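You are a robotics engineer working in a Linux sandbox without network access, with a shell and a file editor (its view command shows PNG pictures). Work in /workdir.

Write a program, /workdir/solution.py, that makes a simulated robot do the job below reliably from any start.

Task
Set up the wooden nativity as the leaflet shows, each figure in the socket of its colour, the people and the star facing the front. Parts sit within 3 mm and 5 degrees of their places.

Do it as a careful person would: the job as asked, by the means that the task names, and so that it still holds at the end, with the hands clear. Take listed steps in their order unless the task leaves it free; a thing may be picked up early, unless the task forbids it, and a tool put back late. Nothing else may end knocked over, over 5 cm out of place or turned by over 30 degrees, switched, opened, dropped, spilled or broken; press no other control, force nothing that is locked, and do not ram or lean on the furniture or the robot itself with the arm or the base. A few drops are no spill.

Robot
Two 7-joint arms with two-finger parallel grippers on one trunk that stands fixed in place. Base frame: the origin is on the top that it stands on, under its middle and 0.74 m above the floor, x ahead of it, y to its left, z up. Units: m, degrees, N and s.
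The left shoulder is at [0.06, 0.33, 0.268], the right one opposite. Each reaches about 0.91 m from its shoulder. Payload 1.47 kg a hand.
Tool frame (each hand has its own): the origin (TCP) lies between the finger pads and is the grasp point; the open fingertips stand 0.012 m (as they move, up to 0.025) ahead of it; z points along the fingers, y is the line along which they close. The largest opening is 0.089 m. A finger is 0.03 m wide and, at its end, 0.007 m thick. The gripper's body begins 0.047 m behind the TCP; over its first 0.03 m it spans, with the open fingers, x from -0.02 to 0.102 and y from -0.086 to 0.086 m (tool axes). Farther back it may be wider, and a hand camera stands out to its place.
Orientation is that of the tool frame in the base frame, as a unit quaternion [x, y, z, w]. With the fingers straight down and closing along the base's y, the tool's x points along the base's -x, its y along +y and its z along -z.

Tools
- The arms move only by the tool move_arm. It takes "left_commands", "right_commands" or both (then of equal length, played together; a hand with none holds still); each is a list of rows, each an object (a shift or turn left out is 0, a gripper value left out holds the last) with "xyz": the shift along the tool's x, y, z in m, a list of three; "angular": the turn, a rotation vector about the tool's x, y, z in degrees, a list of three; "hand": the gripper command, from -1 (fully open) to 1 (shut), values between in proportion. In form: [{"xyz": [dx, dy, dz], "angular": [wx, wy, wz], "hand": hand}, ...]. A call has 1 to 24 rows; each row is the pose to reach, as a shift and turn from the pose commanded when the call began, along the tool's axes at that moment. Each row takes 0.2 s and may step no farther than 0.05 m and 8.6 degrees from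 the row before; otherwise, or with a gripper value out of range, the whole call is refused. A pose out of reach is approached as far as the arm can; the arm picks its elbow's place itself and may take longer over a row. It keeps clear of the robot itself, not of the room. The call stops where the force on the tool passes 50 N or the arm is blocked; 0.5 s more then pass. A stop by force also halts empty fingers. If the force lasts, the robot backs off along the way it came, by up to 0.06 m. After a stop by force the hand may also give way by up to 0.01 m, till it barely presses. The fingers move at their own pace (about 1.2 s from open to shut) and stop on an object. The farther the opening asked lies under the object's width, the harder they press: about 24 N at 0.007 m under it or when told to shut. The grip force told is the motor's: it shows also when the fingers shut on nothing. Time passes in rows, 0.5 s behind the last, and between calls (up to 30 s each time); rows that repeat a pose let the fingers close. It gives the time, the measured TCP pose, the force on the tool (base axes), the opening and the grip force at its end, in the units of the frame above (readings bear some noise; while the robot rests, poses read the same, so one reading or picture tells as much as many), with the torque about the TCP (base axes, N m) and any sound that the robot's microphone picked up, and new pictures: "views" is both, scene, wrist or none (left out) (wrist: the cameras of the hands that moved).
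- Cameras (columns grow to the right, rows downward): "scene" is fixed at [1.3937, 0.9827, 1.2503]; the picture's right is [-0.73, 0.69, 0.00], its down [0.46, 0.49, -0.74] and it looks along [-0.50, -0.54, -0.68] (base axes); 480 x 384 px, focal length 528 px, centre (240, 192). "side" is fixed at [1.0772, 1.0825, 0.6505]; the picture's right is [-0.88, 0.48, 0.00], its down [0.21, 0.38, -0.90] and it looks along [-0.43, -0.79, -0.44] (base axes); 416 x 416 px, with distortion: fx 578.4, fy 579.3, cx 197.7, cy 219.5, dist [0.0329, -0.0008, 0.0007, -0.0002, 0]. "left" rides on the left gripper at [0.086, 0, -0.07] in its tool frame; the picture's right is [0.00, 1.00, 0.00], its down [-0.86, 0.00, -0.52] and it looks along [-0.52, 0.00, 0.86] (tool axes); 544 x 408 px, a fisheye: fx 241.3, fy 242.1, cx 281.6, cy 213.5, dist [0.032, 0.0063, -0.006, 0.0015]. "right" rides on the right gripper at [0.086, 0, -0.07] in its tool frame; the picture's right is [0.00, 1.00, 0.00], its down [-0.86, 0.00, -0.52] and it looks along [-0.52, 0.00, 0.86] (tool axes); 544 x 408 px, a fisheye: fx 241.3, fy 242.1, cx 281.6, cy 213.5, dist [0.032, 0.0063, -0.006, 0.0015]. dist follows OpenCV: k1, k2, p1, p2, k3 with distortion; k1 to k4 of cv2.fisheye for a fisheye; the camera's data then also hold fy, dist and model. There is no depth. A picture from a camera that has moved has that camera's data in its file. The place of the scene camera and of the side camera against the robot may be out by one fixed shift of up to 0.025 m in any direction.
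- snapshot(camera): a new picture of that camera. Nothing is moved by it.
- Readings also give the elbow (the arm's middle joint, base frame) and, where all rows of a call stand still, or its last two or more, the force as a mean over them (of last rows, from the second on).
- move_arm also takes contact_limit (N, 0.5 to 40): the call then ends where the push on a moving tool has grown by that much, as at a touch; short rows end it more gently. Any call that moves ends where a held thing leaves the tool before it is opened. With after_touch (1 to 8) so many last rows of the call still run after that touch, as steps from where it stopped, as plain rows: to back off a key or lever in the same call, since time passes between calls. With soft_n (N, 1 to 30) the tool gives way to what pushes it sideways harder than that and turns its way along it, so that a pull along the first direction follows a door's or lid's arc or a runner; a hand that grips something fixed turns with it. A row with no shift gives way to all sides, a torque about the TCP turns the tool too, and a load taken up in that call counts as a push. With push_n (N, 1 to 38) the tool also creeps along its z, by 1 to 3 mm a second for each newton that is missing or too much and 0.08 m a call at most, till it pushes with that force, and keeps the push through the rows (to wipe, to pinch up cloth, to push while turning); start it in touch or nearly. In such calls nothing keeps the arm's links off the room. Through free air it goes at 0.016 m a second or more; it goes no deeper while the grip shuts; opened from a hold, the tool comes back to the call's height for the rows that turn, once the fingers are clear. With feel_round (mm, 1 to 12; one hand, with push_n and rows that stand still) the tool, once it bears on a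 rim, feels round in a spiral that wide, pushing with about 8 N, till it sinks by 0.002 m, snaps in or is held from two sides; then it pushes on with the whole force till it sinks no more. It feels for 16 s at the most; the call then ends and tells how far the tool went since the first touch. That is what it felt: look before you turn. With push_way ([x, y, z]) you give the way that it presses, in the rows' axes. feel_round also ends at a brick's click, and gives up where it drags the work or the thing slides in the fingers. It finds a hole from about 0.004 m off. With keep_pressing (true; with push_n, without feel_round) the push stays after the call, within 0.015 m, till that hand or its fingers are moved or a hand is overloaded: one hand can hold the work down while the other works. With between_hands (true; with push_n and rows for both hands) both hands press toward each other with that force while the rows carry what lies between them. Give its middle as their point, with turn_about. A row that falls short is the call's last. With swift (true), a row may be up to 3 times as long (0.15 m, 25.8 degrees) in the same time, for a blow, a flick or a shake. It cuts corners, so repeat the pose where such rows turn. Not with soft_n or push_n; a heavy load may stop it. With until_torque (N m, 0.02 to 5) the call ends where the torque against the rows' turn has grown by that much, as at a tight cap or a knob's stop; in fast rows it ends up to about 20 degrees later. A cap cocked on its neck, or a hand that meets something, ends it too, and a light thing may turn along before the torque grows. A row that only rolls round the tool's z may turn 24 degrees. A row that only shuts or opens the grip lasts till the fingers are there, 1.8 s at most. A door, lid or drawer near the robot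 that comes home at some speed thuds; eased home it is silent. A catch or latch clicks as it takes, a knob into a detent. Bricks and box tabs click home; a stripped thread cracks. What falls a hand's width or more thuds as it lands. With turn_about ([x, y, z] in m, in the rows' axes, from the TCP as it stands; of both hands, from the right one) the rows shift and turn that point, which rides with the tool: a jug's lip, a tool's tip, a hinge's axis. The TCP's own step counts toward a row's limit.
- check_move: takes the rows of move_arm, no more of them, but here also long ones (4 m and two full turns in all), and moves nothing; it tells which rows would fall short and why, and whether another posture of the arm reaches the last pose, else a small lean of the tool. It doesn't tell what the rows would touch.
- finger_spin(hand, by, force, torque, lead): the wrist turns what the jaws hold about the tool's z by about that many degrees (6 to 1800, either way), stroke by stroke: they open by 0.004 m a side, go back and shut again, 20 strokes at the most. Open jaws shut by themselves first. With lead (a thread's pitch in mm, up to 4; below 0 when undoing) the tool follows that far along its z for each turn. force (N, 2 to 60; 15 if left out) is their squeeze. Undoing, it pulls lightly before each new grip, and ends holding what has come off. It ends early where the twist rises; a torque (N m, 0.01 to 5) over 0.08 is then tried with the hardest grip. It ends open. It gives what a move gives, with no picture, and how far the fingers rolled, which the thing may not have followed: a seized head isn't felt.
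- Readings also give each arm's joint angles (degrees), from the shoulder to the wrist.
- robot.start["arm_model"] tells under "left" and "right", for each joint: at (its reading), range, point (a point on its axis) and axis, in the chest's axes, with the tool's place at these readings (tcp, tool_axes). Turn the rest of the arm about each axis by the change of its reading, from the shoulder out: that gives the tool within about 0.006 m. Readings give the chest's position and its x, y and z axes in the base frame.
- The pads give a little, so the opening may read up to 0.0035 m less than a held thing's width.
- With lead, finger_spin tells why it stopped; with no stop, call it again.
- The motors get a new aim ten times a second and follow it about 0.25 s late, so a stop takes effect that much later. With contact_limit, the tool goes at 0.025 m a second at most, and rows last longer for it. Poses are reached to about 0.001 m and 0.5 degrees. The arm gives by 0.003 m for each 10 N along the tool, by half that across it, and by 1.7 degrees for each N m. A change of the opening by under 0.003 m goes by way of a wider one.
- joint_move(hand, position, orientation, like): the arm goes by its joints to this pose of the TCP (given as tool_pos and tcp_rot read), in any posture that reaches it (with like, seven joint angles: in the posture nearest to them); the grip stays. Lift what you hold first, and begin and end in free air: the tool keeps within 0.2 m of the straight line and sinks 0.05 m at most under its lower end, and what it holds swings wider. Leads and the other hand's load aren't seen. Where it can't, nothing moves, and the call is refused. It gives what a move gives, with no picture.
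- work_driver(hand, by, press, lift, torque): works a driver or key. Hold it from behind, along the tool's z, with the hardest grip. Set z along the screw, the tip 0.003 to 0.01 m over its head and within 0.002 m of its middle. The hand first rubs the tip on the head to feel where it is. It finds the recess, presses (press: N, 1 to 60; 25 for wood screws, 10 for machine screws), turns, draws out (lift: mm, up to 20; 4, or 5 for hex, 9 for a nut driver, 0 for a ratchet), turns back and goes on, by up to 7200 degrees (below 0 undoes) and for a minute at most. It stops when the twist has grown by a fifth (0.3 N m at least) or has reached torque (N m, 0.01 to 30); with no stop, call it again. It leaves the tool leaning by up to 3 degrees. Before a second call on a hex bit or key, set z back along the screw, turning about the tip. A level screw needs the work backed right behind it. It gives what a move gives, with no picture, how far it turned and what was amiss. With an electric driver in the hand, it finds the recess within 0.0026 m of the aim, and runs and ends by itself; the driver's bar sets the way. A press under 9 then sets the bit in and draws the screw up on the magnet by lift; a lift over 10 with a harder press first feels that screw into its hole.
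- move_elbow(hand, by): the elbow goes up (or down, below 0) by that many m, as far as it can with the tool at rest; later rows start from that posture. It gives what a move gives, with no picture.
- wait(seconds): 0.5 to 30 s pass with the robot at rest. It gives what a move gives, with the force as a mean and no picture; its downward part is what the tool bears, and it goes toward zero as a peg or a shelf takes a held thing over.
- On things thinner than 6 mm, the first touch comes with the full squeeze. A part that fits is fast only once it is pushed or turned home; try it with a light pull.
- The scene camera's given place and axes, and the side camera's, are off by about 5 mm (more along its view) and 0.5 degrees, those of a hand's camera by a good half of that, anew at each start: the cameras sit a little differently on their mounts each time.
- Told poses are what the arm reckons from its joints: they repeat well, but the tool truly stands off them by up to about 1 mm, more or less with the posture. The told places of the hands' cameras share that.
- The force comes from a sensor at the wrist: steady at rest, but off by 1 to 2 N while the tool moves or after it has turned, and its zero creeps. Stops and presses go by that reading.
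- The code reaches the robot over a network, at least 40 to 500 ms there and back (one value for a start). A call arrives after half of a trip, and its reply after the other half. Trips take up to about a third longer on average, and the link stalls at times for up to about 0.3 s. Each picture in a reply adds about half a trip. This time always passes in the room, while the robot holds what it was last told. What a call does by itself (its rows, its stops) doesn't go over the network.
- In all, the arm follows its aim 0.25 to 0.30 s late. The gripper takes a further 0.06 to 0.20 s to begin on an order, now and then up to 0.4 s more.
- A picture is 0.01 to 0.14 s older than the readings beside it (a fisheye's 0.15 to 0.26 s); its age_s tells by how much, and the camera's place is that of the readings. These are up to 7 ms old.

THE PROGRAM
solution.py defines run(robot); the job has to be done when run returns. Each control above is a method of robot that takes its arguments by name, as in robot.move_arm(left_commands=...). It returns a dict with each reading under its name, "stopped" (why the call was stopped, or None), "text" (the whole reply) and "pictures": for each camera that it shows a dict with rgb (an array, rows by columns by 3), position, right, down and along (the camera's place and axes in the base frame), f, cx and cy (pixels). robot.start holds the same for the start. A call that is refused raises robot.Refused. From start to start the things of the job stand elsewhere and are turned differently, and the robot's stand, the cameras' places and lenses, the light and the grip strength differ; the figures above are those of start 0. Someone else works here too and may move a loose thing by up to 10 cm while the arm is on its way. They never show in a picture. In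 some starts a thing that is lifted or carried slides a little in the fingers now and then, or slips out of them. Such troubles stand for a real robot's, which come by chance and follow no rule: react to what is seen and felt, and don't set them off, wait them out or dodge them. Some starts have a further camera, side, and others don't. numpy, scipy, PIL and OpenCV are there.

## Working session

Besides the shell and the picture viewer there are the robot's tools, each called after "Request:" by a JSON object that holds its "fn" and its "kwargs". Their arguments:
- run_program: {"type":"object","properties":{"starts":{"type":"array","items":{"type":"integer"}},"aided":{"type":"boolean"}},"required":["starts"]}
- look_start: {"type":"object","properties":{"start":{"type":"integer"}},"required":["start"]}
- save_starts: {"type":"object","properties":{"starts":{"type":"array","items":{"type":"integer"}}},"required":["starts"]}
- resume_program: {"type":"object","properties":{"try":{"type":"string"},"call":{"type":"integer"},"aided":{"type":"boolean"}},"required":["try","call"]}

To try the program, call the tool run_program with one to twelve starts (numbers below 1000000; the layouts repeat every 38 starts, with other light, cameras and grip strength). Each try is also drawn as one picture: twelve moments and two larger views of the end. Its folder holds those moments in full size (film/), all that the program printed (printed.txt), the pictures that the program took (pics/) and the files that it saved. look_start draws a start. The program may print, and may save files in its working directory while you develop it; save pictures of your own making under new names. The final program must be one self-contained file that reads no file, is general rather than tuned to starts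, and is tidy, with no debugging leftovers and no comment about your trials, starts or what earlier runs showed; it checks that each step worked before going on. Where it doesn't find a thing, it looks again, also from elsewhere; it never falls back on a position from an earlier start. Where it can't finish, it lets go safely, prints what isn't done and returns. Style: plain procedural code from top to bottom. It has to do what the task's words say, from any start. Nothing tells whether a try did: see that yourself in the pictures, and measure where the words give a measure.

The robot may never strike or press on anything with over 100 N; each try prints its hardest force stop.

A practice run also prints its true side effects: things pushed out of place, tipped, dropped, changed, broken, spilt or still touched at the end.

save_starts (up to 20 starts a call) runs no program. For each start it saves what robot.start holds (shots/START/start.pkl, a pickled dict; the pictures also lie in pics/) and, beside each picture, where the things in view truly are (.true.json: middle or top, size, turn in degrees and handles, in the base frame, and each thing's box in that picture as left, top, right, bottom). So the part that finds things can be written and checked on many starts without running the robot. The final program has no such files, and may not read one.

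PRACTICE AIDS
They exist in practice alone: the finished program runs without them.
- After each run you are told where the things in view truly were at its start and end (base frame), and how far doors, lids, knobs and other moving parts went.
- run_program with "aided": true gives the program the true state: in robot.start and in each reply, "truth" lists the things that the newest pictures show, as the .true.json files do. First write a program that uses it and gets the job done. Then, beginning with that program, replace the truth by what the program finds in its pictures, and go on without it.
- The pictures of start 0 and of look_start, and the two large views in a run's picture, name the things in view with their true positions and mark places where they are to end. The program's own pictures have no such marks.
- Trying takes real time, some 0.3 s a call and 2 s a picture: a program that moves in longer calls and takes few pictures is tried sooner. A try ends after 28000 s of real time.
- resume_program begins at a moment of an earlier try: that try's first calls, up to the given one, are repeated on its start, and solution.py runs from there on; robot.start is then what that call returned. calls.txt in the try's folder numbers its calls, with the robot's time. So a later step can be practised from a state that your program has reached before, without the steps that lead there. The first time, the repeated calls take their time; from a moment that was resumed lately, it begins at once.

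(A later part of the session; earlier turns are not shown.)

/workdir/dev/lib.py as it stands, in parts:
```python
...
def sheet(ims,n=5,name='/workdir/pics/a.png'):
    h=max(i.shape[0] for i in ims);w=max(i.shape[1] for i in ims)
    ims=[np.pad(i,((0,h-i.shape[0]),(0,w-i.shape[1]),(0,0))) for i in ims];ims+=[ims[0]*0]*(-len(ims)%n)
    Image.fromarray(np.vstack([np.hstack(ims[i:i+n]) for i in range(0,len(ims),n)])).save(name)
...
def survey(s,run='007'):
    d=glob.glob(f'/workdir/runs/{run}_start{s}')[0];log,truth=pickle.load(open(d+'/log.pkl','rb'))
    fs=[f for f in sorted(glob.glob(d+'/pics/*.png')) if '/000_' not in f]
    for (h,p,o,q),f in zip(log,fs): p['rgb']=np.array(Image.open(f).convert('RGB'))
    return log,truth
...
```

```bash
cd /workdir && cat src/30_vision.py src/40_find.py
```

```text
# ---------------------------------------------------------------- pictures

def project(view, points):
    """Where points appear in a hand camera's fisheye picture."""
    local = (points - view.pose[:3, 3]) @ view.pose[:3, :3]
    off_axis = np.sqrt(local[..., 0] ** 2 + local[..., 1] ** 2) + 1e-9
    angle = np.minimum(np.arctan2(off_axis, local[..., 2]), 1.6)
    square, (k1, k2, k3, k4) = angle * angle, view.dist
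    bent = angle * (1 + square * (k1 + square * (k2 + square * (k3 + square * k4))))
    return local[..., :2] * (bent / off_axis)[..., None] * view.focal + view.centre


def sample(image, pixels):
    grid = np.asarray(pixels, np.float32).reshape(len(pixels), -1, 2)
    values = cv2.remap(image, grid, None, cv2.INTER_LINEAR)
    return values.reshape(pixels.shape[:-1] + image.shape[2:])


def nearest_pixels(image, pixels):
    """Rows and columns of the nearest pixels; outside the picture, those of its border."""
    return (np.clip(pixels[..., 1] + 0.5, 0, image.shape[0] - 1).astype(int),
            np.clip(pixels[..., 0] + 0.5, 0, image.shape[1] - 1).astype(int))


def look_up(image, pixels):
    return image[nearest_pixels(image, pixels)]


TINTS = (16, 64, 40)


def tint_numbers(rgb):
    """Each colour's cell in a table of brightness, redness and yellowness."""
    red, green, blue = np.moveaxis(np.sqrt(np.clip(rgb, 0, 1) + 0.02), -1, 0)
    cells = ((red + green + blue) / 3 * 16, (red - green + 0.24) / 0.012, (green - blue + 0.24) / 0.02)
    return np.ravel_multi_index([cell.astype(int) for cell in cells], TINTS, mode="clip")


def tint_shares(tints):
    counts = np.bincount(tints, minlength=np.prod(TINTS)).reshape(TINTS)
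    return gaussian_filter(counts.astype(np.float32) / len(tints), 0.6).ravel()


@functools.cache
def paint_shares():
    """For each paint, how often it shows each tint under changing light."""
    random, count = np.random.default_rng(0), 60000
    blends = random.dirichlet([0.6, 0.8, 0.5], count)
    gains = np.exp(random.normal(0, 0.08, (count, 1)) + random.normal(0, 0.012, (count, 3)))
    grain = random.normal(0, 1.5, (count, 3))
    return np.array([tint_shares(tint_numbers((blends @ looks * gains + grain) / 255))
                     for looks in PAINT.values()])


def make_view(picture, mount, opening):
    """A picture with its camera; mount is how the camera truly sits against its told pose."""
    told = shift(*np.array(picture["position"]) * 1000)
    axes = np.c_[picture["right"], picture["down"], picture["along"]]
    told[:3, :3] = Rotation.from_matrix(axes).as_matrix()
    rgb = np.asarray(picture["rgb"], np.float32) / 255
    view = Record(told=told, pose=told @ mount, rgb=rgb, light=cv2.GaussianBlur(rgb ** 2.2, (0, 0), 0.6),
                  focal=np.array([picture["f"], picture["fy"]]), dist=np.array(picture["dist"]),
                  centre=np.array([picture["cx"], picture["cy"]]) - 0.5)
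    rows, columns = np.indices(rgb.shape[:2])
    clear = np.hypot(columns - view.centre[0], rows - view.centre[1]) < 1.11 * view.focal[0]
    clear = np.pad(clear[4:-4, 4:-4], 4).astype(np.uint8)
    steps = np.array(list(itertools.product(np.linspace(-1, 1, 5), repeat=3)))
    for middle, half in zip(*hand_boxes(opening)):
        if abs(middle[0]) < 10:
            outline = project(view, moved(view.pose @ inverse(CAMERA), middle + half * steps))
            outline = cv2.convexHull(outline.astype(np.int32))
            cv2.fillConvexPoly(clear, outline, 0)
    view.clear = cv2.erode(clear, np.ones((5, 5), np.uint8)) > 0
    view.tints = tint_numbers(rgb)
    down, right = np.gradient(np.log(view.light + 0.01), axis=(0, 1))
    ways = (down - 1j * right) ** 2  # Squared, so that a line has one value whichever way it runs.
    view.lines = gaussian_filter(view.clear * ways.sum(2) / (abs(ways).sum(2) + 0.03), 0.8)
    return view


def hidden(eye, points, triangles, slack=0.6):
    """Which points have one of the triangles between themselves and the eye."""
    rays, spokes = (points - eye).astype(np.float32), (triangles - eye).astype(np.float32)
    walls = np.cross(spokes[:, [1, 2, 0]], spokes[:, [2, 0, 1]])
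    volumes = (walls[:, 0] * spokes[:, 0]).sum(1)
    walls = walls[volumes < -1e-3] / volumes[volumes < -1e-3, None, None]
    u, v, w = (rays @ walls[:, i].T for i in range(3))
    beyond = 1 + slack / np.linalg.norm(rays, axis=1, keepdims=True)
    return ((u > 0) & (v > 0) & (w > 0) & (u + v + w > beyond)).any(1)


def in_sight(view, shape, pose, points, others):
    """Which of a shape's points the camera sees; others are (shape, pose) that may be in the way."""
    eye, world = view.pose[:3, 3], moved(pose, points)
    seen = look_up(view.clear, project(view, world))
    for other, place in [(shape, pose)] + list(others):
        middle = moved(place, other.middle) - eye
        near = seen & (np.linalg.norm(np.cross(unit(world - eye), middle), axis=1) < other.radius)
        if near.any():
            back = inverse(place)
            seen[near] = ~hidden(moved(back, eye), moved(back, world[near]), other.solid)
    return seen


def expected_edges(view, shape, pose, others):
    """Points on the outlines, creases and painted borders that a view should show."""
    edges, eye = shape.edges, moved(inverse(pose), view.pose[:3, 3])
    facing = (unit(eye - shape.corners[:, 0]) * shape.normals).sum(1)[edges.faces]
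    outline = (facing[:, 0] * facing[:, 1] < 0) & ~edges.flat
    painted = edges.paints[:, 0] != edges.paints[:, 1]
    chosen = np.flatnonzero(outline | ((facing.min(1) > 0.2) & (painted | edges.sharp)))
    rays = edges.points[chosen] - eye
    spans = np.linalg.norm(np.cross(edges.ways[chosen], rays), axis=1) / (rays ** 2).sum(1)
    run = np.cumsum(spans * edges.lengths[chosen] * view.focal[0])
    chosen = chosen[np.unique(run // max(2.0, run[-1] / 700), return_index=True)[1]]
    chosen = chosen[in_sight(view, shape, pose, edges.points[chosen], others)]
    points, ways = edges.points[chosen], edges.ways[chosen]
    near_side = facing[chosen].argmax(1)
    outward = unit(np.cross(ways, points - eye))
    inner = shape.corners[edges.faces[chosen, near_side]].mean(1) - points
    outward *= -np.sign((outward * inner).sum(1))[:, None]
    past = eye + (points + 0.7 * outward - eye) * 3
    free = outline[chosen] & ~hidden(eye, past, shape.solid)
    return Record(points=points, ways=ways, outward=outward, free=free,
                  inside=edges.paints[chosen, near_side], flat=edges.flat[chosen],
                  outside=np.where(painted[chosen] & ~outline[chosen],
                                   edges.paints[chosen, 1 - near_side], -1),
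                  weights=np.where(free | painted[chosen], 1.0, 0.35))


def find_edges(view, pose, edges, reach):
    """Note, across each expected edge, where the picture has edges and how well they suit it."""
    edges.pixels = project(view, moved(pose, edges.points))
    along = unit(project(view, moved(pose, edges.points + 0.1 * edges.ways)) - edges.pixels)
    outward = project(view, moved(pose, edges.points + 0.1 * edges.outward)) - edges.pixels
    edges.across = unit(outward - along * (outward * along).sum(1, keepdims=True))
    steps = np.arange(-reach - 1, reach + 1.1, 0.5)
    line = edges.pixels[:, None] + edges.across[:, None] * steps[:, None]
    light = sum(sample(view.light, line + along[:, None] * aside) for aside in (-1, 0, 1)) / 3
    rise = light[:, 2:] - light[:, :-2]
    slope = np.linalg.norm(rise / np.sqrt(light.mean(1, keepdims=True) + 0.01), axis=2)
    before, here, after = slope[:, :-2], slope[:, 1:-1], slope[:, 2:]
    peak = (here > before) & (here >= after)
    edges.offsets = steps[2:-2] + peak * 0.25 * (after - before) / np.maximum(
        2 * here - before - after, 1e-9)
    change = (rise / (light[:, 2:] + light[:, :-2] + 0.012))[:, 1:-1]
    contrast = (change ** 2).sum(2)
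    edges.merits = peak * contrast / (contrast + 0.1 ** 2) * look_up(view.clear, line[:, 2:-2])

    inside, outside = LIT[edges.inside], LIT[edges.outside]
    agreement = (unit(change) * unit((outside - inside) / (outside + inside))[:, None]).sum(2)
    known = (edges.outside >= 0) & (edges.inside != PAINTS.index("hole"))
    edges.merits[known] *= np.clip(0.3 + agreement[known], 0.02, 1)


def match_edges(view, pose, edges, blur):
    """For each edge: how many pixels off the likeliest picture edge lies, and how sure that is."""
    now = ((project(view, moved(pose, edges.points)) - edges.pixels) * edges.across).sum(1)
    misses = edges.offsets - now[:, None]
    votes = edges.merits ** 2 * np.exp(-0.5 * (misses / blur) ** 2)
    total = votes.sum(1) + 1e-9
    return (votes * misses).sum(1) / total, total / (total + 0.1)


def nudged(pose, frame, change):
    """A pose after a small shift and turn (six numbers) along and about the axes of a frame."""
    return frame @ shift(*change[:3]) @ turn(*change[3:]) @ inverse(frame) @ pose


def edge_slopes(view, pose, edges, frame):
    """How far each edge moves across itself, in pixels, for each of the six numbers of a nudge."""
    world = moved(pose, edges.points)
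    pixels = project(view, world[:, None] + np.r_[np.zeros((1, 3)), np.eye(3) * 0.01])
    pull = ((pixels[:, 1:] - pixels[:, :1]) * edges.across[:, None]).sum(2) * 100
    lever = np.radians(np.cross(world - frame[:3, 3], pull))
    return np.c_[pull @ frame[:3, :3], lever @ frame[:3, :3]]


def fit(shape, pose, views, play, others=(), frame=None, reaches=(6, 3)):
    """Fit a shape's edges to the views.

    play is how far the pose may be off, along and about the axes of the frame (by default the
    base's axes at the shape's origin).  The result has the pose, the share of the edges that the
    pictures bear out, their number, and the doubt that is left in the six numbers.
    """
    frame = shift(*pose[:3, 3]) if frame is None else frame
    stiffness = np.diag(1 / np.maximum(play, 1e-4) ** 2)
    start, change, sights, normal = pose, np.zeros(6), [], stiffness
    for reach in reaches:
        sights = [(view, expected_edges(view, shape, pose, others)) for view in views]
        sights = [(view, edges) for view, edges in sights if len(edges.points) > 5]
        for view, edges in sights:
            find_edges(view, pose, edges, reach)
            edges.slopes = edge_slopes(view, pose, edges, frame)
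        for blur in np.repeat(np.geomspace(reach / 2, max(reach / 6, 0.55), 3), 2):
            normal, pull = stiffness.copy(), -stiffness @ change
            for view, edges in sights:
                misses, trust = match_edges(view, pose, edges, blur)
                weighted = edges.slopes.T * trust * edges.weights / max(blur, 1) ** 2
                normal += weighted @ edges.slopes
                pull += weighted @ misses
            change += np.linalg.solve(normal, pull)
            pose = nudged(start, frame, change)
    borne_out = count = 0.0
    for view, edges in sights:
        edges.misses, edges.trust = match_edges(view, pose, edges, 0.5)
        borne_out += edges.trust @ edges.weights
        count += edges.weights.sum()
    return Record(pose=pose, support=borne_out / (count + 5), count=count, sights=sights,
                  change=change, doubt=np.linalg.inv(normal))


def calibrate(arm, plinth, views, others):
    """Find how a hand's camera sits on its mount, from its views of the plinth."""
    def as_pose(numbers):
        return shift(*numbers[:3]) @ turn(*numbers[3:])

    def misses(numbers):
        place = plinth.pose @ shift(*numbers[6:8]) @ turn(z=numbers[8])
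        rows = [numbers[:6] / (5, 5, 5, 1, 1, 1)]
        for view, found, weight in sightings:
            pose = view.told @ as_pose(numbers[:6]) @ inverse(view.pose) @ found.pose
            rows.append(weight @ np.r_[pose[:3, 3] - place[:3, 3], turn_between(place, pose)])
        return np.concatenate(rows)

    wobble = np.diag([0.3, 0.3, 0.3, 0.08, 0.08, 0.08]) ** 2
    for reaches in ((10, 5, 3), (5, 3)):
        fits = [fit(plinth.shape, plinth.pose, [view], (3, 3, 3, 0.4, 0.4, 0.6), others, reaches=reaches)
                for view in views]
        sightings = [(view, found, np.linalg.cholesky(np.linalg.inv(found.doubt + wobble)).T)
                     for view, found in zip(views, fits) if found.support > 0.45 and found.count > 250]
        numbers = least_squares(misses, np.zeros(9), loss="soft_l1", f_scale=2).x
        arm.mount = as_pose(numbers[:6])
        arm.rest = misses(numbers)[6:].reshape(-1, 6), [round(f.support, 2) for f in fits], numbers  #D
        plinth.pose = plinth.pose @ shift(*numbers[6:8]) @ turn(z=numbers[8])
        for view in views:
            view.pose = view.told @ arm.mount
    return len(sightings)


# ---------------------------------------------------------------- finding things

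def in_the_way(job, thing):
    """The known things, as (shape, pose), that can hide this one."""
    return [(other.shape, other.pose) for other in job.things.values()
            if other is not thing and other.pose is not None]


def depth_picture(view, others):
    """For each pixel: the distance to the known thing that it shows, and that thing's number."""
    depths = np.where(view.clear, 2000, 0).astype(np.float32)
    owners = np.full(depths.shape, -1, np.int8)
    for number, (shape, pose) in enumerate(others):
        points = moved(pose, shape.skin.points)
        pixels = project(view, points)
        seen = look_up(view.clear, pixels)
        is_slab = shape.high[2] < 30 and shape.radius > 150
        if seen.any() and not is_slab:
            distances = np.linalg.norm(points[seen] - view.pose[:3, 3], axis=1)
            spots = np.full(depths.shape, 2000, np.float32)
            np.minimum.at(spots, nearest_pixels(spots, pixels[seen]), distances)
            spread = np.sqrt(shape.skin.area / len(points)) * view.focal[0] / np.median(distances)
            spots = cv2.erode(spots, np.ones((2 * round(0.7 * spread) + 1,) * 2))
            owners[spots < depths] = number
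            depths = np.minimum(depths, spots)
    return depths, owners


def colour_clues(shape, view, others):
    """A view with the odds for each of a shape's paints, as against the ground and the known things."""
    shares, used = paint_shares(), np.unique(shape.skin.paints)
    grounds = [number for number in map(PAINTS.index, GROUNDS) if number not in used]
    anything, likes = shares.mean(0)[view.tints] + 1e-6, shares[grounds][:, view.tints]
    nearby = [cv2.blur(share, (61, 61)) + 0.01 for share in likes / (likes.sum(0) + anything)]
    wanted = (0.8 * shares[used] + 0.15 * shares[used].mean(0))[:, view.tints]
    odds = np.log(0.25 + wanted / ((likes * nearby).sum(0) + 0.6 * anything))
    depths, owners = depth_picture(view, others)
    width = int(90 * view.focal[0] / view.pose[2, 3])
    for paint, picture in zip(used, odds):
        if shape.radius < 92:
            picture -= np.maximum(cv2.blur(picture, (width, width)) + 0.5, 0)
        explained = np.array([paint in other.skin.paints for other, _ in others] + [False])[owners]
        picture[explained & (picture > 0)] = 0
    return Record(view=view, odds=odds, depths=depths, lines=view.lines * (owners < 0))


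def colour_score(shape, poses, clues, count):
    """For each pose: how strongly the colours speak for the shape there, and how many pixels it covers."""
    skin, turns = shape.skin, poses[:, :3, :3].swapaxes(1, 2)
    points, normals = skin.points[:count] @ turns + poses[:, None, :3, 3], skin.normals[:count] @ turns
    paints, score, covered = np.unique(skin.paints, return_inverse=True)[1][:count], 0, 0
    for clue in clues:
        rays, pixels = clue.view.pose[:3, 3] - points, nearest_pixels(clue.depths, project(clue.view, points))
        distances = np.sqrt(np.einsum("ijk,ijk->ij", rays, rays))
        areas = np.maximum(np.einsum("ijk,ijk->ij", rays, normals), 0) / distances ** 3
        areas *= (distances < clue.depths[pixels] - 4) * (clue.view.focal[0] ** 2 * skin.area / len(paints))
        score = score + (areas * clue.odds[(paints, *pixels)]).sum(1)
        covered = covered + areas.sum(1)
    return score, covered


def line_score(shape, poses, clues, count):
    """For each pose: how well the lines in the pictures run along the shape's sharp and painted edges."""
    edges, turns = shape.edges, poses[:, :3, :3].swapaxes(1, 2)
    run = np.cumsum(edges.lengths * (edges.sharp | edges.flat))
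    chosen = np.searchsorted(run, (np.arange(count) + 0.5) * run[-1] / count)
    points, ways = edges.points[chosen] @ turns + poses[:, None, :3, 3], edges.ways[chosen] @ turns
    normals, score = [shape.normals[faces] @ turns for faces in edges.faces[chosen].T], 0
    for clue in clues:
        front, back = (np.einsum("ijk,ijk->ij", clue.view.pose[:3, 3] - points, sides) > 0 for sides in normals)
        pixels = project(clue.view, points)
        along = (project(clue.view, points + ways) - pixels) @ (1, 1j) + 1e-6
        lines = (look_up(clue.lines, pixels) * along.conj() / along).real
        score += (lines * abs(along) * (front | back)).sum(1) * run[-1] / count
    return score


def rests(thing, fallen):
    """The ways in which a thing can rest on a level surface, its middle over the origin."""
    attitudes = [np.eye(4)]
    if fallen:
        rolls = range(0, 360, 30 if thing.kind in PEOPLE else 90)
        attitudes += [np.eye(4), turn(x=180)] + [turn(x=90) @ turn(z=roll) for roll in rolls]
    return np.array([shift(*-moved(attitude, thing.shape.middle)[:2],
                           -moved(attitude, thing.shape.solid)[..., 2].min()) @ attitude
                     for attitude in attitudes])


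def likely_poses(job, thing, clues, area, fallen):
    """A few poses in an area that the pictures speak for.

    A guess is (x, y, yaw, way of resting, level).  Guesses begin with one point of the skin at a
    spot where the views agree on its paint, and the best of them are bred for some rounds.
    """
    shape, random, room = thing.shape, job.random, surroundings(job, thing)
    attitudes = rests(thing, fallen)

    def as_poses(guesses):
        poses = np.tile(np.eye(4), (len(guesses), 1, 1))
        poses[:, :3, :3] = Rotation.from_rotvec(guesses[:, 2:3] * UP, degrees=True).as_matrix()
        poses[:, :3, 3] = np.c_[guesses[:, :2], levels(guesses)]
        return poses @ attitudes[guesses[:, 3].astype(int)]

    def levels(guesses):
        return np.where(guesses[:, 4] > 0.5, thing.level, ground(room, guesses[:, :3] * (1, 1, 0), rim=0))

    def scores(guesses, samples, with_lines):
        batches = np.array_split(as_poses(guesses), len(guesses) * samples // 15000 + 1)
        return np.concatenate([colour_score(shape, poses, clues, samples)[0]
                               + (3 * line_score(shape, poses, clues, samples) if with_lines else 0)
                               for poses in batches])

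    (x0, x1, y0, y1), (yaw0, yaw1) = area, (45, 135) if thing.kind == "leaflet" else (-180, 180)
    count = int((x1 - x0) * (y1 - y0) / 6) + 20000
    guesses = random.uniform((x0, y0, 0, 0, 0), (x1, y1, 0, len(attitudes), 1), (count, 5))
    anchors = random.integers(0, len(shape.skin.points), count)
    heights = np.array([moved(attitude, shape.skin.points)[:, 2] for attitude in attitudes])
    spots = np.c_[guesses[:, :2], levels(guesses) + heights[guesses[:, 3].astype(int), anchors]]
    paints, heat = np.unique(shape.skin.paints, return_inverse=True)[1][anchors], np.zeros(count)
    for clue in clues:
        pixels = nearest_pixels(clue.depths, project(clue.view, spots))
        in_front = np.linalg.norm(spots - clue.view.pose[:3, 3], axis=1) < clue.depths[pixels] - 4
        heat += clue.odds[(paints, *pixels)] * in_front
    hottest = np.argsort(-heat)[:count // 12]
    cells = np.c_[spots[hottest] // (shape.radius / 8), paints[hottest]]
    hottest = np.repeat(hottest[np.sort(np.unique(cells, axis=0, return_index=True)[1])[:500]], 15)
    guesses = guesses[hottest]
    guesses[:, 2] = random.uniform(yaw0, yaw1, len(guesses))
    poses = as_poses(guesses)
    placed = (poses[:, :2, :3] @ shape.skin.points[anchors[hottest], :, None])[..., 0] + poses[:, :2, 3]
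    guesses[:, :2] += spots[hottest, :2] - placed

    step, detail = min(shape.radius / 3, 9 + shape.radius / 20), 1 + int(shape.radius / 70)
    for samples, kept, scatter in ((25, 70, 1), (50, 25, 0.6), (80, 14, 0.35), (120, 9, 0.2), (200, 7, 0.1), (300, 5, 0)):
        guesses, best = guesses[np.argsort(-scores(guesses, samples * detail, scatter < 1))], []
        while len(guesses) and len(best) < kept:
            best.append(guesses[0])
            off = guesses - guesses[0]
            guesses = guesses[(np.hypot(off[:, 0], off[:, 1]) > step) | (abs((off[:, 2] + 180) % 360 - 180) > 50)
                              | (guesses[:, 3] // 1 != guesses[0, 3] // 1)]
        children = np.repeat(best, 24, axis=0)
        children[:, :3] += random.normal(0, scatter, (len(children), 3)) * (0.7 * step, 0.7 * step, 25 / detail)
        children[::5, 2] += 180 * (yaw1 - yaw0 > 180)
        children[::3, 4] = random.random(len(children[::3]))
        guesses = np.r_[best, children]
    return as_poses(np.array(best))


def turn_to_marks(thing, pose, views, others):
    """Turn a thing about its axis to where its painted marks show; also tell how plainly they do."""
    shape, edges = thing.shape, thing.shape.edges
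    points, faces = edges.points[edges.flat], edges.faces[edges.flat, 0]
    outward = np.cross(edges.ways[edges.flat], shape.normals[faces])
    outward *= np.sign(((points - shape.corners[faces].mean(1)) * outward).sum(1))[:, None]
    expected = unit(np.log(LIT[edges.paints[edges.flat, 0]] / LIT[edges.paints[edges.flat, 1]]))
    yaws = np.arange(0, 360, 2 if thing.kind in PEOPLE else 180)
    poses = np.array([pose @ turn(z=yaw) for yaw in yaws])
    turns, scores = poses[:, :3, :3].swapaxes(1, 2), np.zeros(len(poses))
    inner, outer = ((points + aside * outward) @ turns + pose[:3, 3] for aside in (-1.1, 1.6))
    for view in views:
        rays, pixels = view.pose[:3, 3] - inner, project(view, inner)
        distances = np.linalg.norm(rays, axis=2)
        weights = np.maximum((rays * (shape.normals[faces] @ turns)).sum(2) / distances - 0.2, 0)
        weights *= (distances < look_up(depth_picture(view, others)[0], pixels)) * (view.focal[0] / distances) ** 2
        contrast = np.log((sample(view.light, pixels) + 0.005) / (sample(view.light, project(view, outer)) + 0.005))
        scores += (weights * (np.tanh(2 * (contrast * expected).sum(2)) - 0.2)) @ edges.lengths[edges.flat]
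    best = scores.argmax()
    return poses[best], scores[best] - scores[abs((yaws - yaws[best] + 180) % 360 - 180) > 35].max()


def refit(job, thing, pose, views, reaches=(5, 3)):
    """Fit a thing that stands or lies somewhere; plain tells how surely the views show its front."""
    others, plain = in_the_way(job, thing), np.inf
    nearest = min(gap(view.pose, pose)[0] for view in views)
    views = [view for view in views if gap(view.pose, pose)[0] < max(1.6 * nearest, 380) + thing.shape.radius]
    play = (3, 3, 0.01, 0, 0, 8) if tilt(pose) < 0.5 else (3, 3, 0.2, 3, 3, 8)
    found = fit(thing.shape, pose, views, play, others, reaches=reaches)
    if thing.kind in MARKED:
        turned, plain = turn_to_marks(thing, found.pose, views, others)
        found = fit(thing.shape, turned, views, play, others, reaches=(3,))
    found.plain = plain
    return found


def search(job, thing, views, area=TABLE, fallen=False):
    """Look for a thing in some views: the best fit, or None."""
    shape, room = thing.shape, surroundings(job, thing)
    clues = [colour_clues(shape, view, in_the_way(job, thing)) for view in views]

    def judged(pose):
        found = refit(job, thing, pose, views, (8, 5, 3) if shape.radius > 150 else (5, 3))
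        (score,), (covered,) = colour_score(shape, found.pose[None], clues, 1500)
        found.colour = score / (covered + 30)
        found.sound = (room.tree.query(moved(found.pose, shape.cloud))[0] < 4).mean() < 0.25 or thing.kind == "baby"
        found.merit = score + 8 * (found.support - 0.25) * found.count - 1e6 * (not found.sound)
        return found

    fits = [judged(pose) for pose in likely_poses(job, thing, clues, area, fallen)]
    pose = max(fits, key=lambda found: found.merit).pose
    about = shift(*moved(pose, shape.middle))
    ray = sum(unit(view.pose[:3, 3] - pose[:3, 3]) / gap(view.pose, pose)[0] ** 3 for view in views)
    foot = moved(pose, shape.solid)[..., 2].min()
    fits += [judged(shift(*ray / ray[2] * (level - foot)) @ pose)
             for level in (thing.level, float(ground(room, about[:3, 3], rim=0)))]
    fits.append(judged(about @ turn(z=180) @ inverse(about) @ pose))
    best = max(fits, key=lambda found: found.merit)
    job.last = best  #D
    note(job, "search", thing.name, best.pose[:3, 3], heading(best.pose[:3, 0]), tilt(best.pose), "sup", best.support, best.count, "col", best.colour, "plain", best.plain)  #D
    least = 0.2 if thing.kind == "leaflet" else 0.4
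    return best if best.sound and best.support > least and best.colour > -0.1 and best.count > 60 else None
```

```bash
cd /workdir && cat src/50_arm.py; cat dev/lib.py; cat dev/t6.py; cat dev/survey_main.py
```

```text
# ---------------------------------------------------------------- the arms

def make_arm(start, hand):
    """An arm's chain of joints, from the model that the robot gives at the start."""
    model, chest = start["arm_model"][hand], shift(*np.array(start["chest position"]) * 1000)
    chest[:3, :3] = np.transpose(start["chest axes"])
    points = moved(chest, np.array(model["point"]) * 1000)
    axes = unit(np.array(model["axis"]) @ chest[:3, :3].T)
    twists = np.zeros((7, 4, 4))
    twists[:, :3, :3] = np.cross(np.eye(3), axes[:, None])
    twists[:, :3, 3] = np.cross(points, axes)
    return Record(hand=hand, points=points, axes=axes, twists=twists, zero=np.array(model["at"]),
                  zero_tool=told_tool(start, hand), limits=np.transpose(model["range"]),
                  mount=np.eye(4), balance=None, load=None, hold=None, parked=False)


def told_tool(reply, hand):
    pose = shift(*np.array(reply[hand + "_tool_pos"]) * 1000)
    pose[:3, :3] = Rotation.from_quat(reply[hand + "_tcp_rot"]).as_matrix()
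    return pose


def take_readings(job, reply):
    """Note a reply's readings, and tell why the call stopped, if it did."""
    for hand, arm in job.arms.items():
        arm.tool, arm.joints = told_tool(reply, hand), np.array(reply[hand + "_joint angles"])
        arm.opening = reply[hand + "_grip_width"] * 1000
        arm.force = np.array(reply[hand + "_wrist_force"])
    job.time = reply["time"]  #D
    return reply["stopped"]


def arm_frames(arm, postures):
    """For each posture: the tool's pose, a point on each joint's axis, and these axes."""
    angles = np.radians(np.atleast_2d(postures) - arm.zero)[..., None, None]
    steps = np.eye(4) + np.sin(angles) * arm.twists + (1 - np.cos(angles)) * (arm.twists @ arm.twists)
    frames = np.stack(list(itertools.accumulate(steps.swapaxes(0, 1), np.matmul)), 1)
    points = (frames[..., :3, :3] @ arm.points[..., None])[..., 0] + frames[..., :3, 3]
    return frames[:, -1] @ arm.zero_tool, points, (frames[..., :3, :3] @ arm.axes[..., None])[..., 0]


def solve_postures(arm, goal, seeds, swivel=1.0):
    """The postures that reach a pose from these seeds, well inside the joints' ranges.

    With a small swivel the third joint, which swings the elbow sideways, stays near its seed.
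    """
    postures, ease = np.array(np.atleast_2d(seeds), float), np.array([1, 1, swivel, 1, 1, 1, 1])
    for _ in range(30):
        tools, points, axes = arm_frames(arm, postures)
        turns = Rotation.from_matrix(goal[:3, :3] @ tools[:, :3, :3].swapaxes(1, 2)).as_rotvec()
        misses = np.c_[goal[:3, 3] - tools[:, :3, 3], 300 * turns]
        if abs(misses).max() < 0.5:
            break
        slopes = np.dstack([np.cross(axes, tools[:, None, :3, 3] - points), 300 * axes]) * ease[:, None]
        pulls = np.linalg.solve(slopes.swapaxes(1, 2) @ slopes + 100 * np.eye(6), misses[..., None])
        steps = np.degrees(slopes @ pulls)[..., 0] * ease
        postures += steps / np.maximum(abs(steps).max(1, keepdims=True) / 30, 1)
    postures = (postures + 180) % 360 - 180
    good = (abs(misses).max(1) < 1) & (joint_margin(arm, postures) > 4)
    return postures[good]


def joint_margin(arm, postures):
    """How far the joints are from their stops, and the elbow from being stretched."""
    stops = np.minimum(postures - arm.limits[0], arm.limits[1] - postures).min(-1)
    return np.minimum(stops, postures[..., 3] - STRETCHED)


def best_posture(job, arm, goals, room):
    """An easy posture for the first of some poses from which the arm goes through them all, or None."""
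    swing = heading(goals[0][:3, 3] - arm.points[0]) * np.sign(arm.axes[0, 2])
    seeds = [(swing, 20, swivel, 95, wrist, 65, 0) for swivel in (0, -30, 30, -60, 60)
             for wrist in ((0,) if goals[0][2, 2] < -0.8 else (0, -90, 90))]
    postures = solve_postures(arm, goals[0], seeds, swivel=0.05)
    strain = abs(postures[:, 2]) + 0.2 * abs(postures[:, 4]) - 3 * np.minimum(joint_margin(arm, postures), 20)
    for posture in postures[np.argsort(strain)]:
        path = [posture]
        for goal in goals[1:]:
            path += list(solve_postures(arm, goal, path[-1]))
        if len(path) == len(goals) and abs(path - posture).max() < 70 and arm_clearance(arm, path, room) > 8:
            return posture
    return None


# ---------------------------------------------------------------- keeping clear

def arm_balls(arm, postures):
    """Middles and radii of balls that hold the arm's links, from the upper arm to the wrist."""
    tools, points, _ = arm_frames(arm, postures)
    wrist = [tools[:, :3, 3] - back * tools[:, :3, 2] for back in (265, 160)]
    links = [(points[:, 1], points[:, 3], (0.35, 0.5, 0.65, 0.8, 1), 68),
             (points[:, 3], points[:, 4], (0.2, 0.4, 0.55, 0.7, 0.85, 1), 58), (*wrist, (0, 0.3, 0.7, 1), 48)]
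    balls = [(a + share * (b - a), radius) for a, b, shares, radius in links for share in shares]
    return np.stack([middle for middle, _ in balls], 1), np.array([radius for _, radius in balls])


def surroundings(job, without=None):
    """What the robot has to keep clear of: points on the things, and the slabs that they stand on."""
    things = [thing for thing in job.things.values() if thing.pose is not None and thing is not without]
    cloud = np.concatenate([moved(thing.pose, thing.shape.cloud) for thing in things
                            if thing.name not in ("plinth", "rack")] + [np.zeros((1, 3))])
    slabs = [(inverse(thing.pose), thing.pose[2, 3], slab)
             for thing in things for slab in SLABS.get(thing.name, ())]
    return Record(cloud=cloud, tree=cKDTree(cloud), slabs=slabs)


def ground(room, points, rim=4):
    """The height of the table, or of the slab that lies on it, under each point."""
    heights = np.zeros(np.shape(points)[:-1])
    for back, level, (x0, x1, y0, y1, top) in room.slabs:
        x, y, _ = np.moveaxis(moved(back, points), -1, 0)
        over = (x > x0 - rim) & (x < x1 + rim) & (y > y0 - rim) & (y < y1 + rim)
        heights = np.maximum(heights, (top + level) * over)
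    return heights


def arm_clearance(arm, postures, room):
    middles, radii = arm_balls(arm, postures)
    return (np.minimum(room.tree.query(middles)[0], middles[..., 2] - ground(room, middles)) - radii).min()


def box_clearance(pose, boxes, room):
    """How far boxes, given in the axes of a pose, are from the things and from the ground."""
    middles, halves = boxes
    points = moved(inverse(pose), room.cloud)
    near = ((points > (middles - halves).min(0) - 30) & (points < (middles + halves).max(0) + 30)).all(1)
    excess = abs(points[near, None] - middles) - halves
    apart = np.linalg.norm(np.maximum(excess, 0), axis=2) + np.minimum(excess.max(2), 0)
    corners = moved(pose, middles[:, None] + halves[:, None] * CORNERS)
    return apart.min(initial=30), (corners[..., 2] - ground(room, corners)).min()


def load_box(shape):
    return shape.middle[None], (shape.high - shape.middle)[None]


def swing_clearances(job, arm, first, last, room):
    """The clearance of the arm, its hand and its load, all along a move by the joints."""
    postures = np.linspace(first, last, 2 + int(abs(last - first) @ (1, 1, 0.7, 0.7, 0.5, 0.5, 0.2) / 3))
    others, radii = arm_balls(job.arms[OTHER[arm.hand]], job.arms[OTHER[arm.hand]].joints)
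    others, radii = np.r_[others[0], [moved(job.arms[OTHER[arm.hand]].tool, (20, 0, -60))]], np.r_[radii, 100]
    clearances = []
    for posture, tool in zip(postures, arm_frames(arm, postures)[0]):
        gaps = [*box_clearance(tool, hand_boxes(arm.opening), room), arm_clearance(arm, posture, room) + 12,
                (np.linalg.norm(others - moved(tool, (20, 0, -60)), axis=1) - radii).min() - 100]
        if arm.load:
            gaps += box_clearance(tool @ arm.hold, load_box(arm.load.shape), room)
        clearances.append(min(gaps))
    return np.array(clearances)


# ---------------------------------------------------------------- moving

def row_to(arm, goal, opening=None):
    step = inverse(arm.tool) @ goal
    row = {"xyz": (step[:3, 3] / 1000).tolist(), "angular": turn_between(np.eye(4), step).tolist()}
    if opening is not None:
        row["hand"] = float(np.clip(1 - 2 * opening / WIDEST, -1, 1))
    return row


def between(first, second, share):
    pose = turn(*share * turn_between(first, second)) @ first
    pose[:3, 3] = first[:3, 3] + share * (second[:3, 3] - first[:3, 3])
    return pose


def glide(job, arm, goals, pace=30.0, opening=None, rest=0, **limits):
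    """Move in straight lines through some poses, pace mm a row; tell why it stopped, if it did."""
    path = [arm.tool]
    for goal in goals:
        first, (distance, angle) = path[-1], gap(path[-1], goal)
        count = int(max(distance / pace, angle / min(pace, 7))) + 1
        path += [between(first, goal, (i + 1) / count) for i in range(count)]
    path = path[1:] + path[-1:] * rest
    for first in range(0, len(path), 24):
        rows = [row_to(arm, pose, opening) for pose in path[first:first + 24]]
        stopped = take_readings(job, job.robot.move_arm(**{arm.hand + "_commands": rows}, **limits))
        if stopped or gap(arm.tool, path[first:first + 24][-1])[0] > 8:
            note(job, "glide stopped", stopped, arm.force)  #D
            return stopped or "fell short"
    return None


def set_fingers(job, arm, opening):
    rows = [row_to(arm, arm.tool, opening)]
    take_readings(job, job.robot.move_arm(**{arm.hand + "_commands": rows}))


def settle_at(job, arm, goal):
    """Go to a nearby pose, and take out what the arm misses it by."""
    for _ in range(4):
        distance, angle = gap(arm.tool, goal)
        if (distance < 0.17 and angle < 0.15) or glide(job, arm, [goal], pace=10, rest=1):
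            return


def raised_posture(job, arm, posture, height, room):
    """A posture with the tool as in this one but higher up, and drawn in where the reach needs it."""
    tool = arm_frames(arm, posture)[0][0]
    inward = unit((arm.points[0] - tool[:3, 3]) * (1, 1, 0))
    for drawn in (0, 40, 80, 130):
        goal = shift(*drawn * inward[:2], max(height - tool[2, 3], 0)) @ tool
        for found in solve_postures(arm, goal, posture, swivel=0.05):
            return found
    return posture


def travel(job, arm, goal, posture=None):
    """Go through free air to a pose, over whatever stands in the way."""
    room = surroundings(job, arm.load)
    posture = best_posture(job, arm, [goal], room) if posture is None else posture
    if posture is None:
        raise RuntimeError("a pose is out of reach")
    routes = [[]]
    for height in (150, 210, 280, 350):
        start, end = (raised_posture(job, arm, ends, height, room) for ends in (arm.joints, posture))
        routes += [[start], [end], [start, end]]
    routes += [[start, np.r_[UPRIGHT[:6], posture[6]], end]]
    best, best_spare = None, -10
    for route in routes:
        stops = [arm.joints] + route + [posture]
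        gaps = np.concatenate([swing_clearances(job, arm, a, b, room) for a, b in zip(stops, stops[1:])])
        ramp = 3.0 * np.arange(len(gaps)) - 4
        spare = (gaps - np.minimum(22, np.minimum(gaps[0] + ramp, gaps[-1] + ramp[::-1]))).min()
        if spare > best_spare:
            best, best_spare = route, spare
        if spare >= 0:
            break
    if best is None:
        raise RuntimeError("no way is free")
    arm.parked = False
    for stop in best + [posture]:
        tool = goal if stop is posture else arm_frames(arm, stop)[0][0]
        if stop is posture or min(abs(stop - arm.joints).max(), abs(stop - posture).max()) > 1:
            reply = job.robot.joint_move(
                hand=arm.hand, position=(tool[:3, 3] / 1000).tolist(), like=stop.tolist(),
                orientation=Rotation.from_matrix(tool[:3, :3]).as_quat().tolist())
            note(job, "travel", arm.hand, tool[:3, 3], stop.round(), (reply[arm.hand + "_joint angles"] - stop).round(), round(reply["time"] - job.time, 1), round(best_spare))  #D
            if take_readings(job, reply):
                raise RuntimeError("the arm was stopped: " + reply["stopped"])


def park(job, arm):
    if not arm.parked:
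        travel(job, arm, tool_pose((370, 470 * SIDE[arm.hand], 290), 25 * SIDE[arm.hand]))
        arm.parked = True


import os;os.environ["OPENBLAS_NUM_THREADS"]="1"
import glob,json,pickle,time,sys
from PIL import Image
exec(compile(''.join(open(f).read() for f in sorted(glob.glob('/workdir/src/*.py'))),'/workdir/dev/all.py','exec'))
open('/workdir/dev/all.py','w').write(''.join(open(f).read() for f in sorted(glob.glob('/workdir/src/*.py'))))
np.set_printoptions(precision=2,suppress=True,linewidth=200)
def loadpic(f):
    c=json.load(open(f));c['rgb']=np.array(Image.open(f[:-4]+'png').convert('RGB'));return c
def V(run,h):
    d=pickle.load(open('/workdir/dev/cal.pkl','rb'))[run[4:],h]
    return [make_view(loadpic(f),shift(*d[:3])@turn(*d[3:]),88.8) for f in sorted(glob.glob(f'/workdir/runs/{run}/pics/*_{h}.json'))[1:]]
def overlay(view,shape,pose,edges=None,size=380,others=(),dots=True):
    px=project(view,moved(pose,shape.cloud));px=np.clip(px,0,[544,408]);c=(px.min(0)+px.max(0))/2;r=(px.max(0)-px.min(0)).max()/2+7;s=size/2/r
    M=np.array([[-s,0,size/2+s*c[0]],[0,-s,size/2+s*c[1]]])
    im=cv2.warpAffine((view.rgb**.75*255).astype('u1'),M,(size,size),flags=cv2.INTER_CUBIC)
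    if edges is None: edges=expected_edges(view,shape,pose,others);edges.trust=np.ones(len(edges.points))
    if dots:
      for p,t,w in zip(project(view,moved(pose,edges.points)),edges.trust,edges.weights):
        q=M@[*p,1];cv2.circle(im,(int(round(q[0])),int(round(q[1]))),1,((0,255,0) if w==1 else (0,255,255)) if t>.5 else (255,0,255),-1)
    return im
def sheet(ims,n=5,name='/workdir/pics/a.png'):
    h=max(i.shape[0] for i in ims);w=max(i.shape[1] for i in ims)
    ims=[np.pad(i,((0,h-i.shape[0]),(0,w-i.shape[1]),(0,0))) for i in ims];ims+=[ims[0]*0]*(-len(ims)%n)
    Image.fromarray(np.vstack([np.hstack(ims[i:i+n]) for i in range(0,len(ims),n)])).save(name)
def P(x,y,z,yaw): return shift(x,y,z)@turn(z=yaw)
def desc(T): return f"({T[0,3]:.1f},{T[1,3]:.1f},{T[2,3]:.1f}) yaw {heading(T[:3,0]):.1f} tilt {tilt(T):.1f}"
def survey(s,run='007'):
    d=glob.glob(f'/workdir/runs/{run}_start{s}')[0];log,truth=pickle.load(open(d+'/log.pkl','rb'))
    fs=[f for f in sorted(glob.glob(d+'/pics/*.png')) if '/000_' not in f]
    for (h,p,o,q),f in zip(log,fs): p['rgb']=np.array(Image.open(f).convert('RGB'))
    return log,truth
NAMES={'nativity plinth':'plinth','painted back wall':'wall','little fence':'fence','stable post':'post','straw roof':'roof','flowered gable':'gable','gilt star':'star'}
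def true_poses(truth):
    out=[]
    for t in truth:
        k=NAMES.get(t['name'],t['name'].replace(' figure',''));T=P(t['centre'][0]*1000,t['centre'][1]*1000,t['foot_top_z'][0]*1000,t['yaw'])
        if k=='llama':T=T@shift(-1.5)
        if k=='angel':T=T@shift(0,-.7)
        if not any(k==a and gap(T,b)[0]<5 for a,b in out): out.append((k,T))
    return out
from lib import *
S=all_shapes();D=pickle.load(open('mounts.pkl','rb'))
ORDER=['plinth','leaflet','roof','wall','post','post','fence','fence','gable','mother','purple king','green king','red king','father','ox','donkey','angel','llama','manger','baby','star']
ims=[]
for s in map(int,sys.argv[1:]):
    log,truth=survey(s);tp=true_poses(truth);tp+=[('ox',dict(tp)['llama']@shift(-150)),('donkey',dict(tp)['llama']@shift(-75))]
    views=[make_view(p,D[s,h],o) for h,p,o,q in log];first=[make_view(p,np.eye(4),o) for h,p,o,q in log[:2]]
    job=Record(time=0,things={},random=np.random.default_rng(0));print('--',s)
    for i,k in enumerate(ORDER):
        th=job.things[i]=Record(name=k,kind=k,shape=S[k],pose=None,level={'roof':28,'plinth':0,'leaflet':0}.get(k,8));t=time.time()
        vs=first if i<2 else [views[j] for j in (0,1,2,3,4,9,10,11)]
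        ok=search(job,th,vs,(60,400,-350,350) if i==1 else TABLE);f=job.last;th.pose=f.pose
        e=min([(gap(T,f.pose)[0],heading((inverse(T)@f.pose)[:3,0])) for a,T in tp if a==k],default=None)
        bad=ok is None or e is not None and(e[0]>(3 if i else 7) or (k!='post' and abs((e[1]+90)%(180 if k in('fence','star') else 360)-90)>4))
        if bad or i==1 or len(sys.argv)==2 or f.support<.45 or f.colour<.0 or f.plain<4:print('BAD' if bad else '   ',k,desc(f.pose) if e is None else np.round(e,1),f'sup {f.support:.2f} col {f.colour:.2f} plain {f.plain:.1f} {time.time()-t:.1f}s')
        if k=='roof':job.things['rack']=Record(name='rack',shape=S['rack'],pose=f.pose@shift(z=-f.pose[2,3]))
        if (bad and k!='red king' or i==1) and f.sights: v,ed=max(f.sights,key=lambda x:len(x[1].points));ims.append(overlay(v,S[k],f.pose,ed,size=300))
sheet(ims,6)
import pickle
def run(robot):
    job=Record(robot=robot,arms={h:make_arm(robot.start,h) for h in HANDS},things={})
    take_readings(job,robot.start);S=all_shapes();log=[];truth={}
    def snap(arm):
        r=robot.snapshot(camera=arm.hand);p=dict(r['pictures'][arm.hand]);p.pop('rgb')
        log.append((arm.hand,p,arm.opening,arm.joints));add(r)
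    def add(r):
        for t in r.get('truth',[]): truth[t['name'],tuple(t.get('centre',()))]=t
    add(robot.start)
    pl=[t for t in truth.values() if 'plinth' in t['name']][0];c=np.array(pl['centre'])*1000
    job.things['leaflet']=Record(name='leaflet',shape=S['leaflet'],pose=shift(c[0]-235,c[1]-15,0)@turn(z=90))
    for h in HANDS:
        arm=job.arms[h];s=SIDE[h];travel(job,arm,tool_pose((540,300*s,260),0));snap(arm)
    for h in HANDS[::-1]:
        arm=job.arms[h];s=SIDE[h];park(job,job.arms[OTHER[h]])
        for p,yaw,lean in (((560,440*s,200),20*s,0),((380,460*s,200),90*s,0),((570,190*s,200),-20*s,0),((c[0]+10,c[1],170),0,0),((c[0],c[1]-10*s,150),-90*s,0),((c[0]-10,c[1]+40*s,200),90*s,10),((c[0]+30,c[1]+60*s,130),45*s,-20)):
            try: travel(job,arm,tool_pose(p,yaw,lean));snap(arm)
            except (RuntimeError,robot.Refused) as e: print(h,p,e)
    pickle.dump((log,list(truth.values())),open('log.pkl','wb'))
```

View /workdir/start0/pics/000_scene.png

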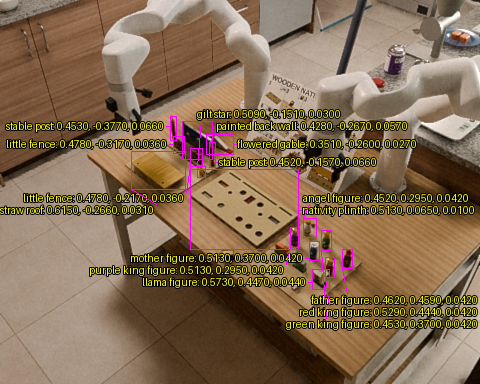

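```bash
cd /workdir && ls runs | tail -30; ls shots | wc -l; ls runs/007_start1 runs/007_start1/pics | head -60; cat runs/007_start1/log.txt | head -30; cd dev; python3 - <<'E'
from lib import *
ims=[]
for s in (1,2):
    log,truth=survey(s)
    for i in (0,1,4,11,5,6,7,8): ims.append(cv2.resize(log[i][1]['rgb'],(408,306)))
sheet(ims,4)
print(truth[0])
E
```

```text
003_start0
004_start0
005_start0
005_start38
006_start0
007_start1
007_start16
007_start2
007_start20
007_start3
007_start4
007_start5
007_start8
38
runs/007_start1:
calls.txt
film
film.png
log.pkl
log.txt
pics
printed.txt
solution.py

runs/007_start1/pics:
000_left.json
000_left.png
000_right.json
000_right.png
000_scene.json
000_scene.png
000_side.json
000_side.png
002_left.json
002_left.png
005_right.json
005_right.png
008_right.json
008_right.png
011_right.json
011_right.png
013_right.json
013_right.png
015_right.json
015_right.png
018_right.json
018_right.png
020_right.json
020_right.png
023_right.json
023_right.png
026_left.json
026_left.png
029_left.json
029_left.png
031_left.json
031_left.png
033_left.json
033_left.png
036_left.json
036_left.png
038_left.json
038_left.png
041_left.json
041_left.png
   0.0 travel left [540. 300. 260.] [  4.   1.  -0. 110.   0.  69.   4.] [ 7.  0. -7. -0. -0. -0.  0.] 3.7 8
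   3.7 travel right [ 540. -300.  260.] [  4.   1.  -0. 110.   0.  69.   4.] [ 8.  0. -8. -0.  0.  0. -0.] 3.9 8
   7.6 travel left [370. 470. 290.] [-24. -27.  -0. 132.   0.  75.   1.] [ 0.  0. -0. -0.  0. -0. -0.] 2.3 8
   9.9 travel right [ 560. -440.  200.] [-12.   9.  -0. 110.   0.  60.   8.] [ 1. -0. -0.  0.  0. -0. -0.] 1.3 8
  11.2 travel right [ 380. -460.  200.] [-22. -22.  -0. 144.   0.  59.  68.] [-1. -0.  1.  0.  0. -0. -0.] 2.0 8
  13.2 travel right [ 570. -190.  200.] [ 15.  13.   0. 106.   0.  61.  -5.] [ 0.  0. -0. -0.  0.  0. -0.] 2.5 8
  15.7 travel right [546.  42. 170.] [37. 30. -0. 85.  0. 65. 37.] [-1.  0.  1. -0. -0.  0.  0.] 1.7 8
  17.4 travel right [536.  52. 150.] [ 39.  31.   0.  87.  -0.  62. -51.] [-3.  0.  3. -0. -2.  0.  1.] 2.5 8
  19.9 travel right [526.   2. 200.] [ 39.  26.  -0.  86.  -8.  74. 131.] [ 1.  0. -1. -0.  0.  0. -0.] 4.5 8
  24.4 travel right [566. -18. 130.] [25. 35. -0. 85. 20. 68. 61.] [-0.  0.  1. -0. -1.  0.  0.] 2.2 8
  26.6 travel right [ 370. -470.  290.] [-24. -27.  -0. 132.   0.  75.   1.] [ 0. -0. -0.  0.  0.  0. -0.] 2.1 8
  28.7 travel left [560. 440. 200.] [-12.   9.  -0. 110.   0.  60.   8.] [ 0. -0. -0. -0. -0.  0. -0.] 2.3 8
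  31.0 travel left [380. 460. 200.] [-22. -23.  -0. 144.   0.  59.  68.] [-0. -0.  0.  0.  0. -0. -0.] 2.8 8
  33.8 travel left [570. 190. 200.] [ 15.  13.   0. 106.   0.  61.  -5.] [-2.  0.  2. -0. -1. -0.  0.] 3.1 8
  36.9 travel left [546.  42. 170.] [31. 21. -0. 99.  0. 60. 31.] [-1.  0.  1. -0. -1.  0.  1.] 1.6 8
  38.5 travel left [536.  32. 150.] [ 32.  22.   0. 102.   0.  57. -58.] [-1. -0.  1.  0. -1.  0.  0.] 3.3 8
  41.8 travel left [526.  82. 200.] [ 32.  16.  -0. 100.  -9.  69. 125.] [ 2. -0. -2.  0.  1. -0. -0.] 4.4 8
  46.2 travel left [566. 102. 130.] [18. 29. -0. 94. 19. 68. 53.] [-0.  0.  0. -1. -0.  0.  0.] 2.4 8
{'name': 'nativity plinth', 'centre': [0.463, 0.015, 0.01], 'size': [0.32, 0.19, 0.02], 'yaw': 90.0, 'tilt': 0, 'foot_top_z': [0.0, 0.02]}
```

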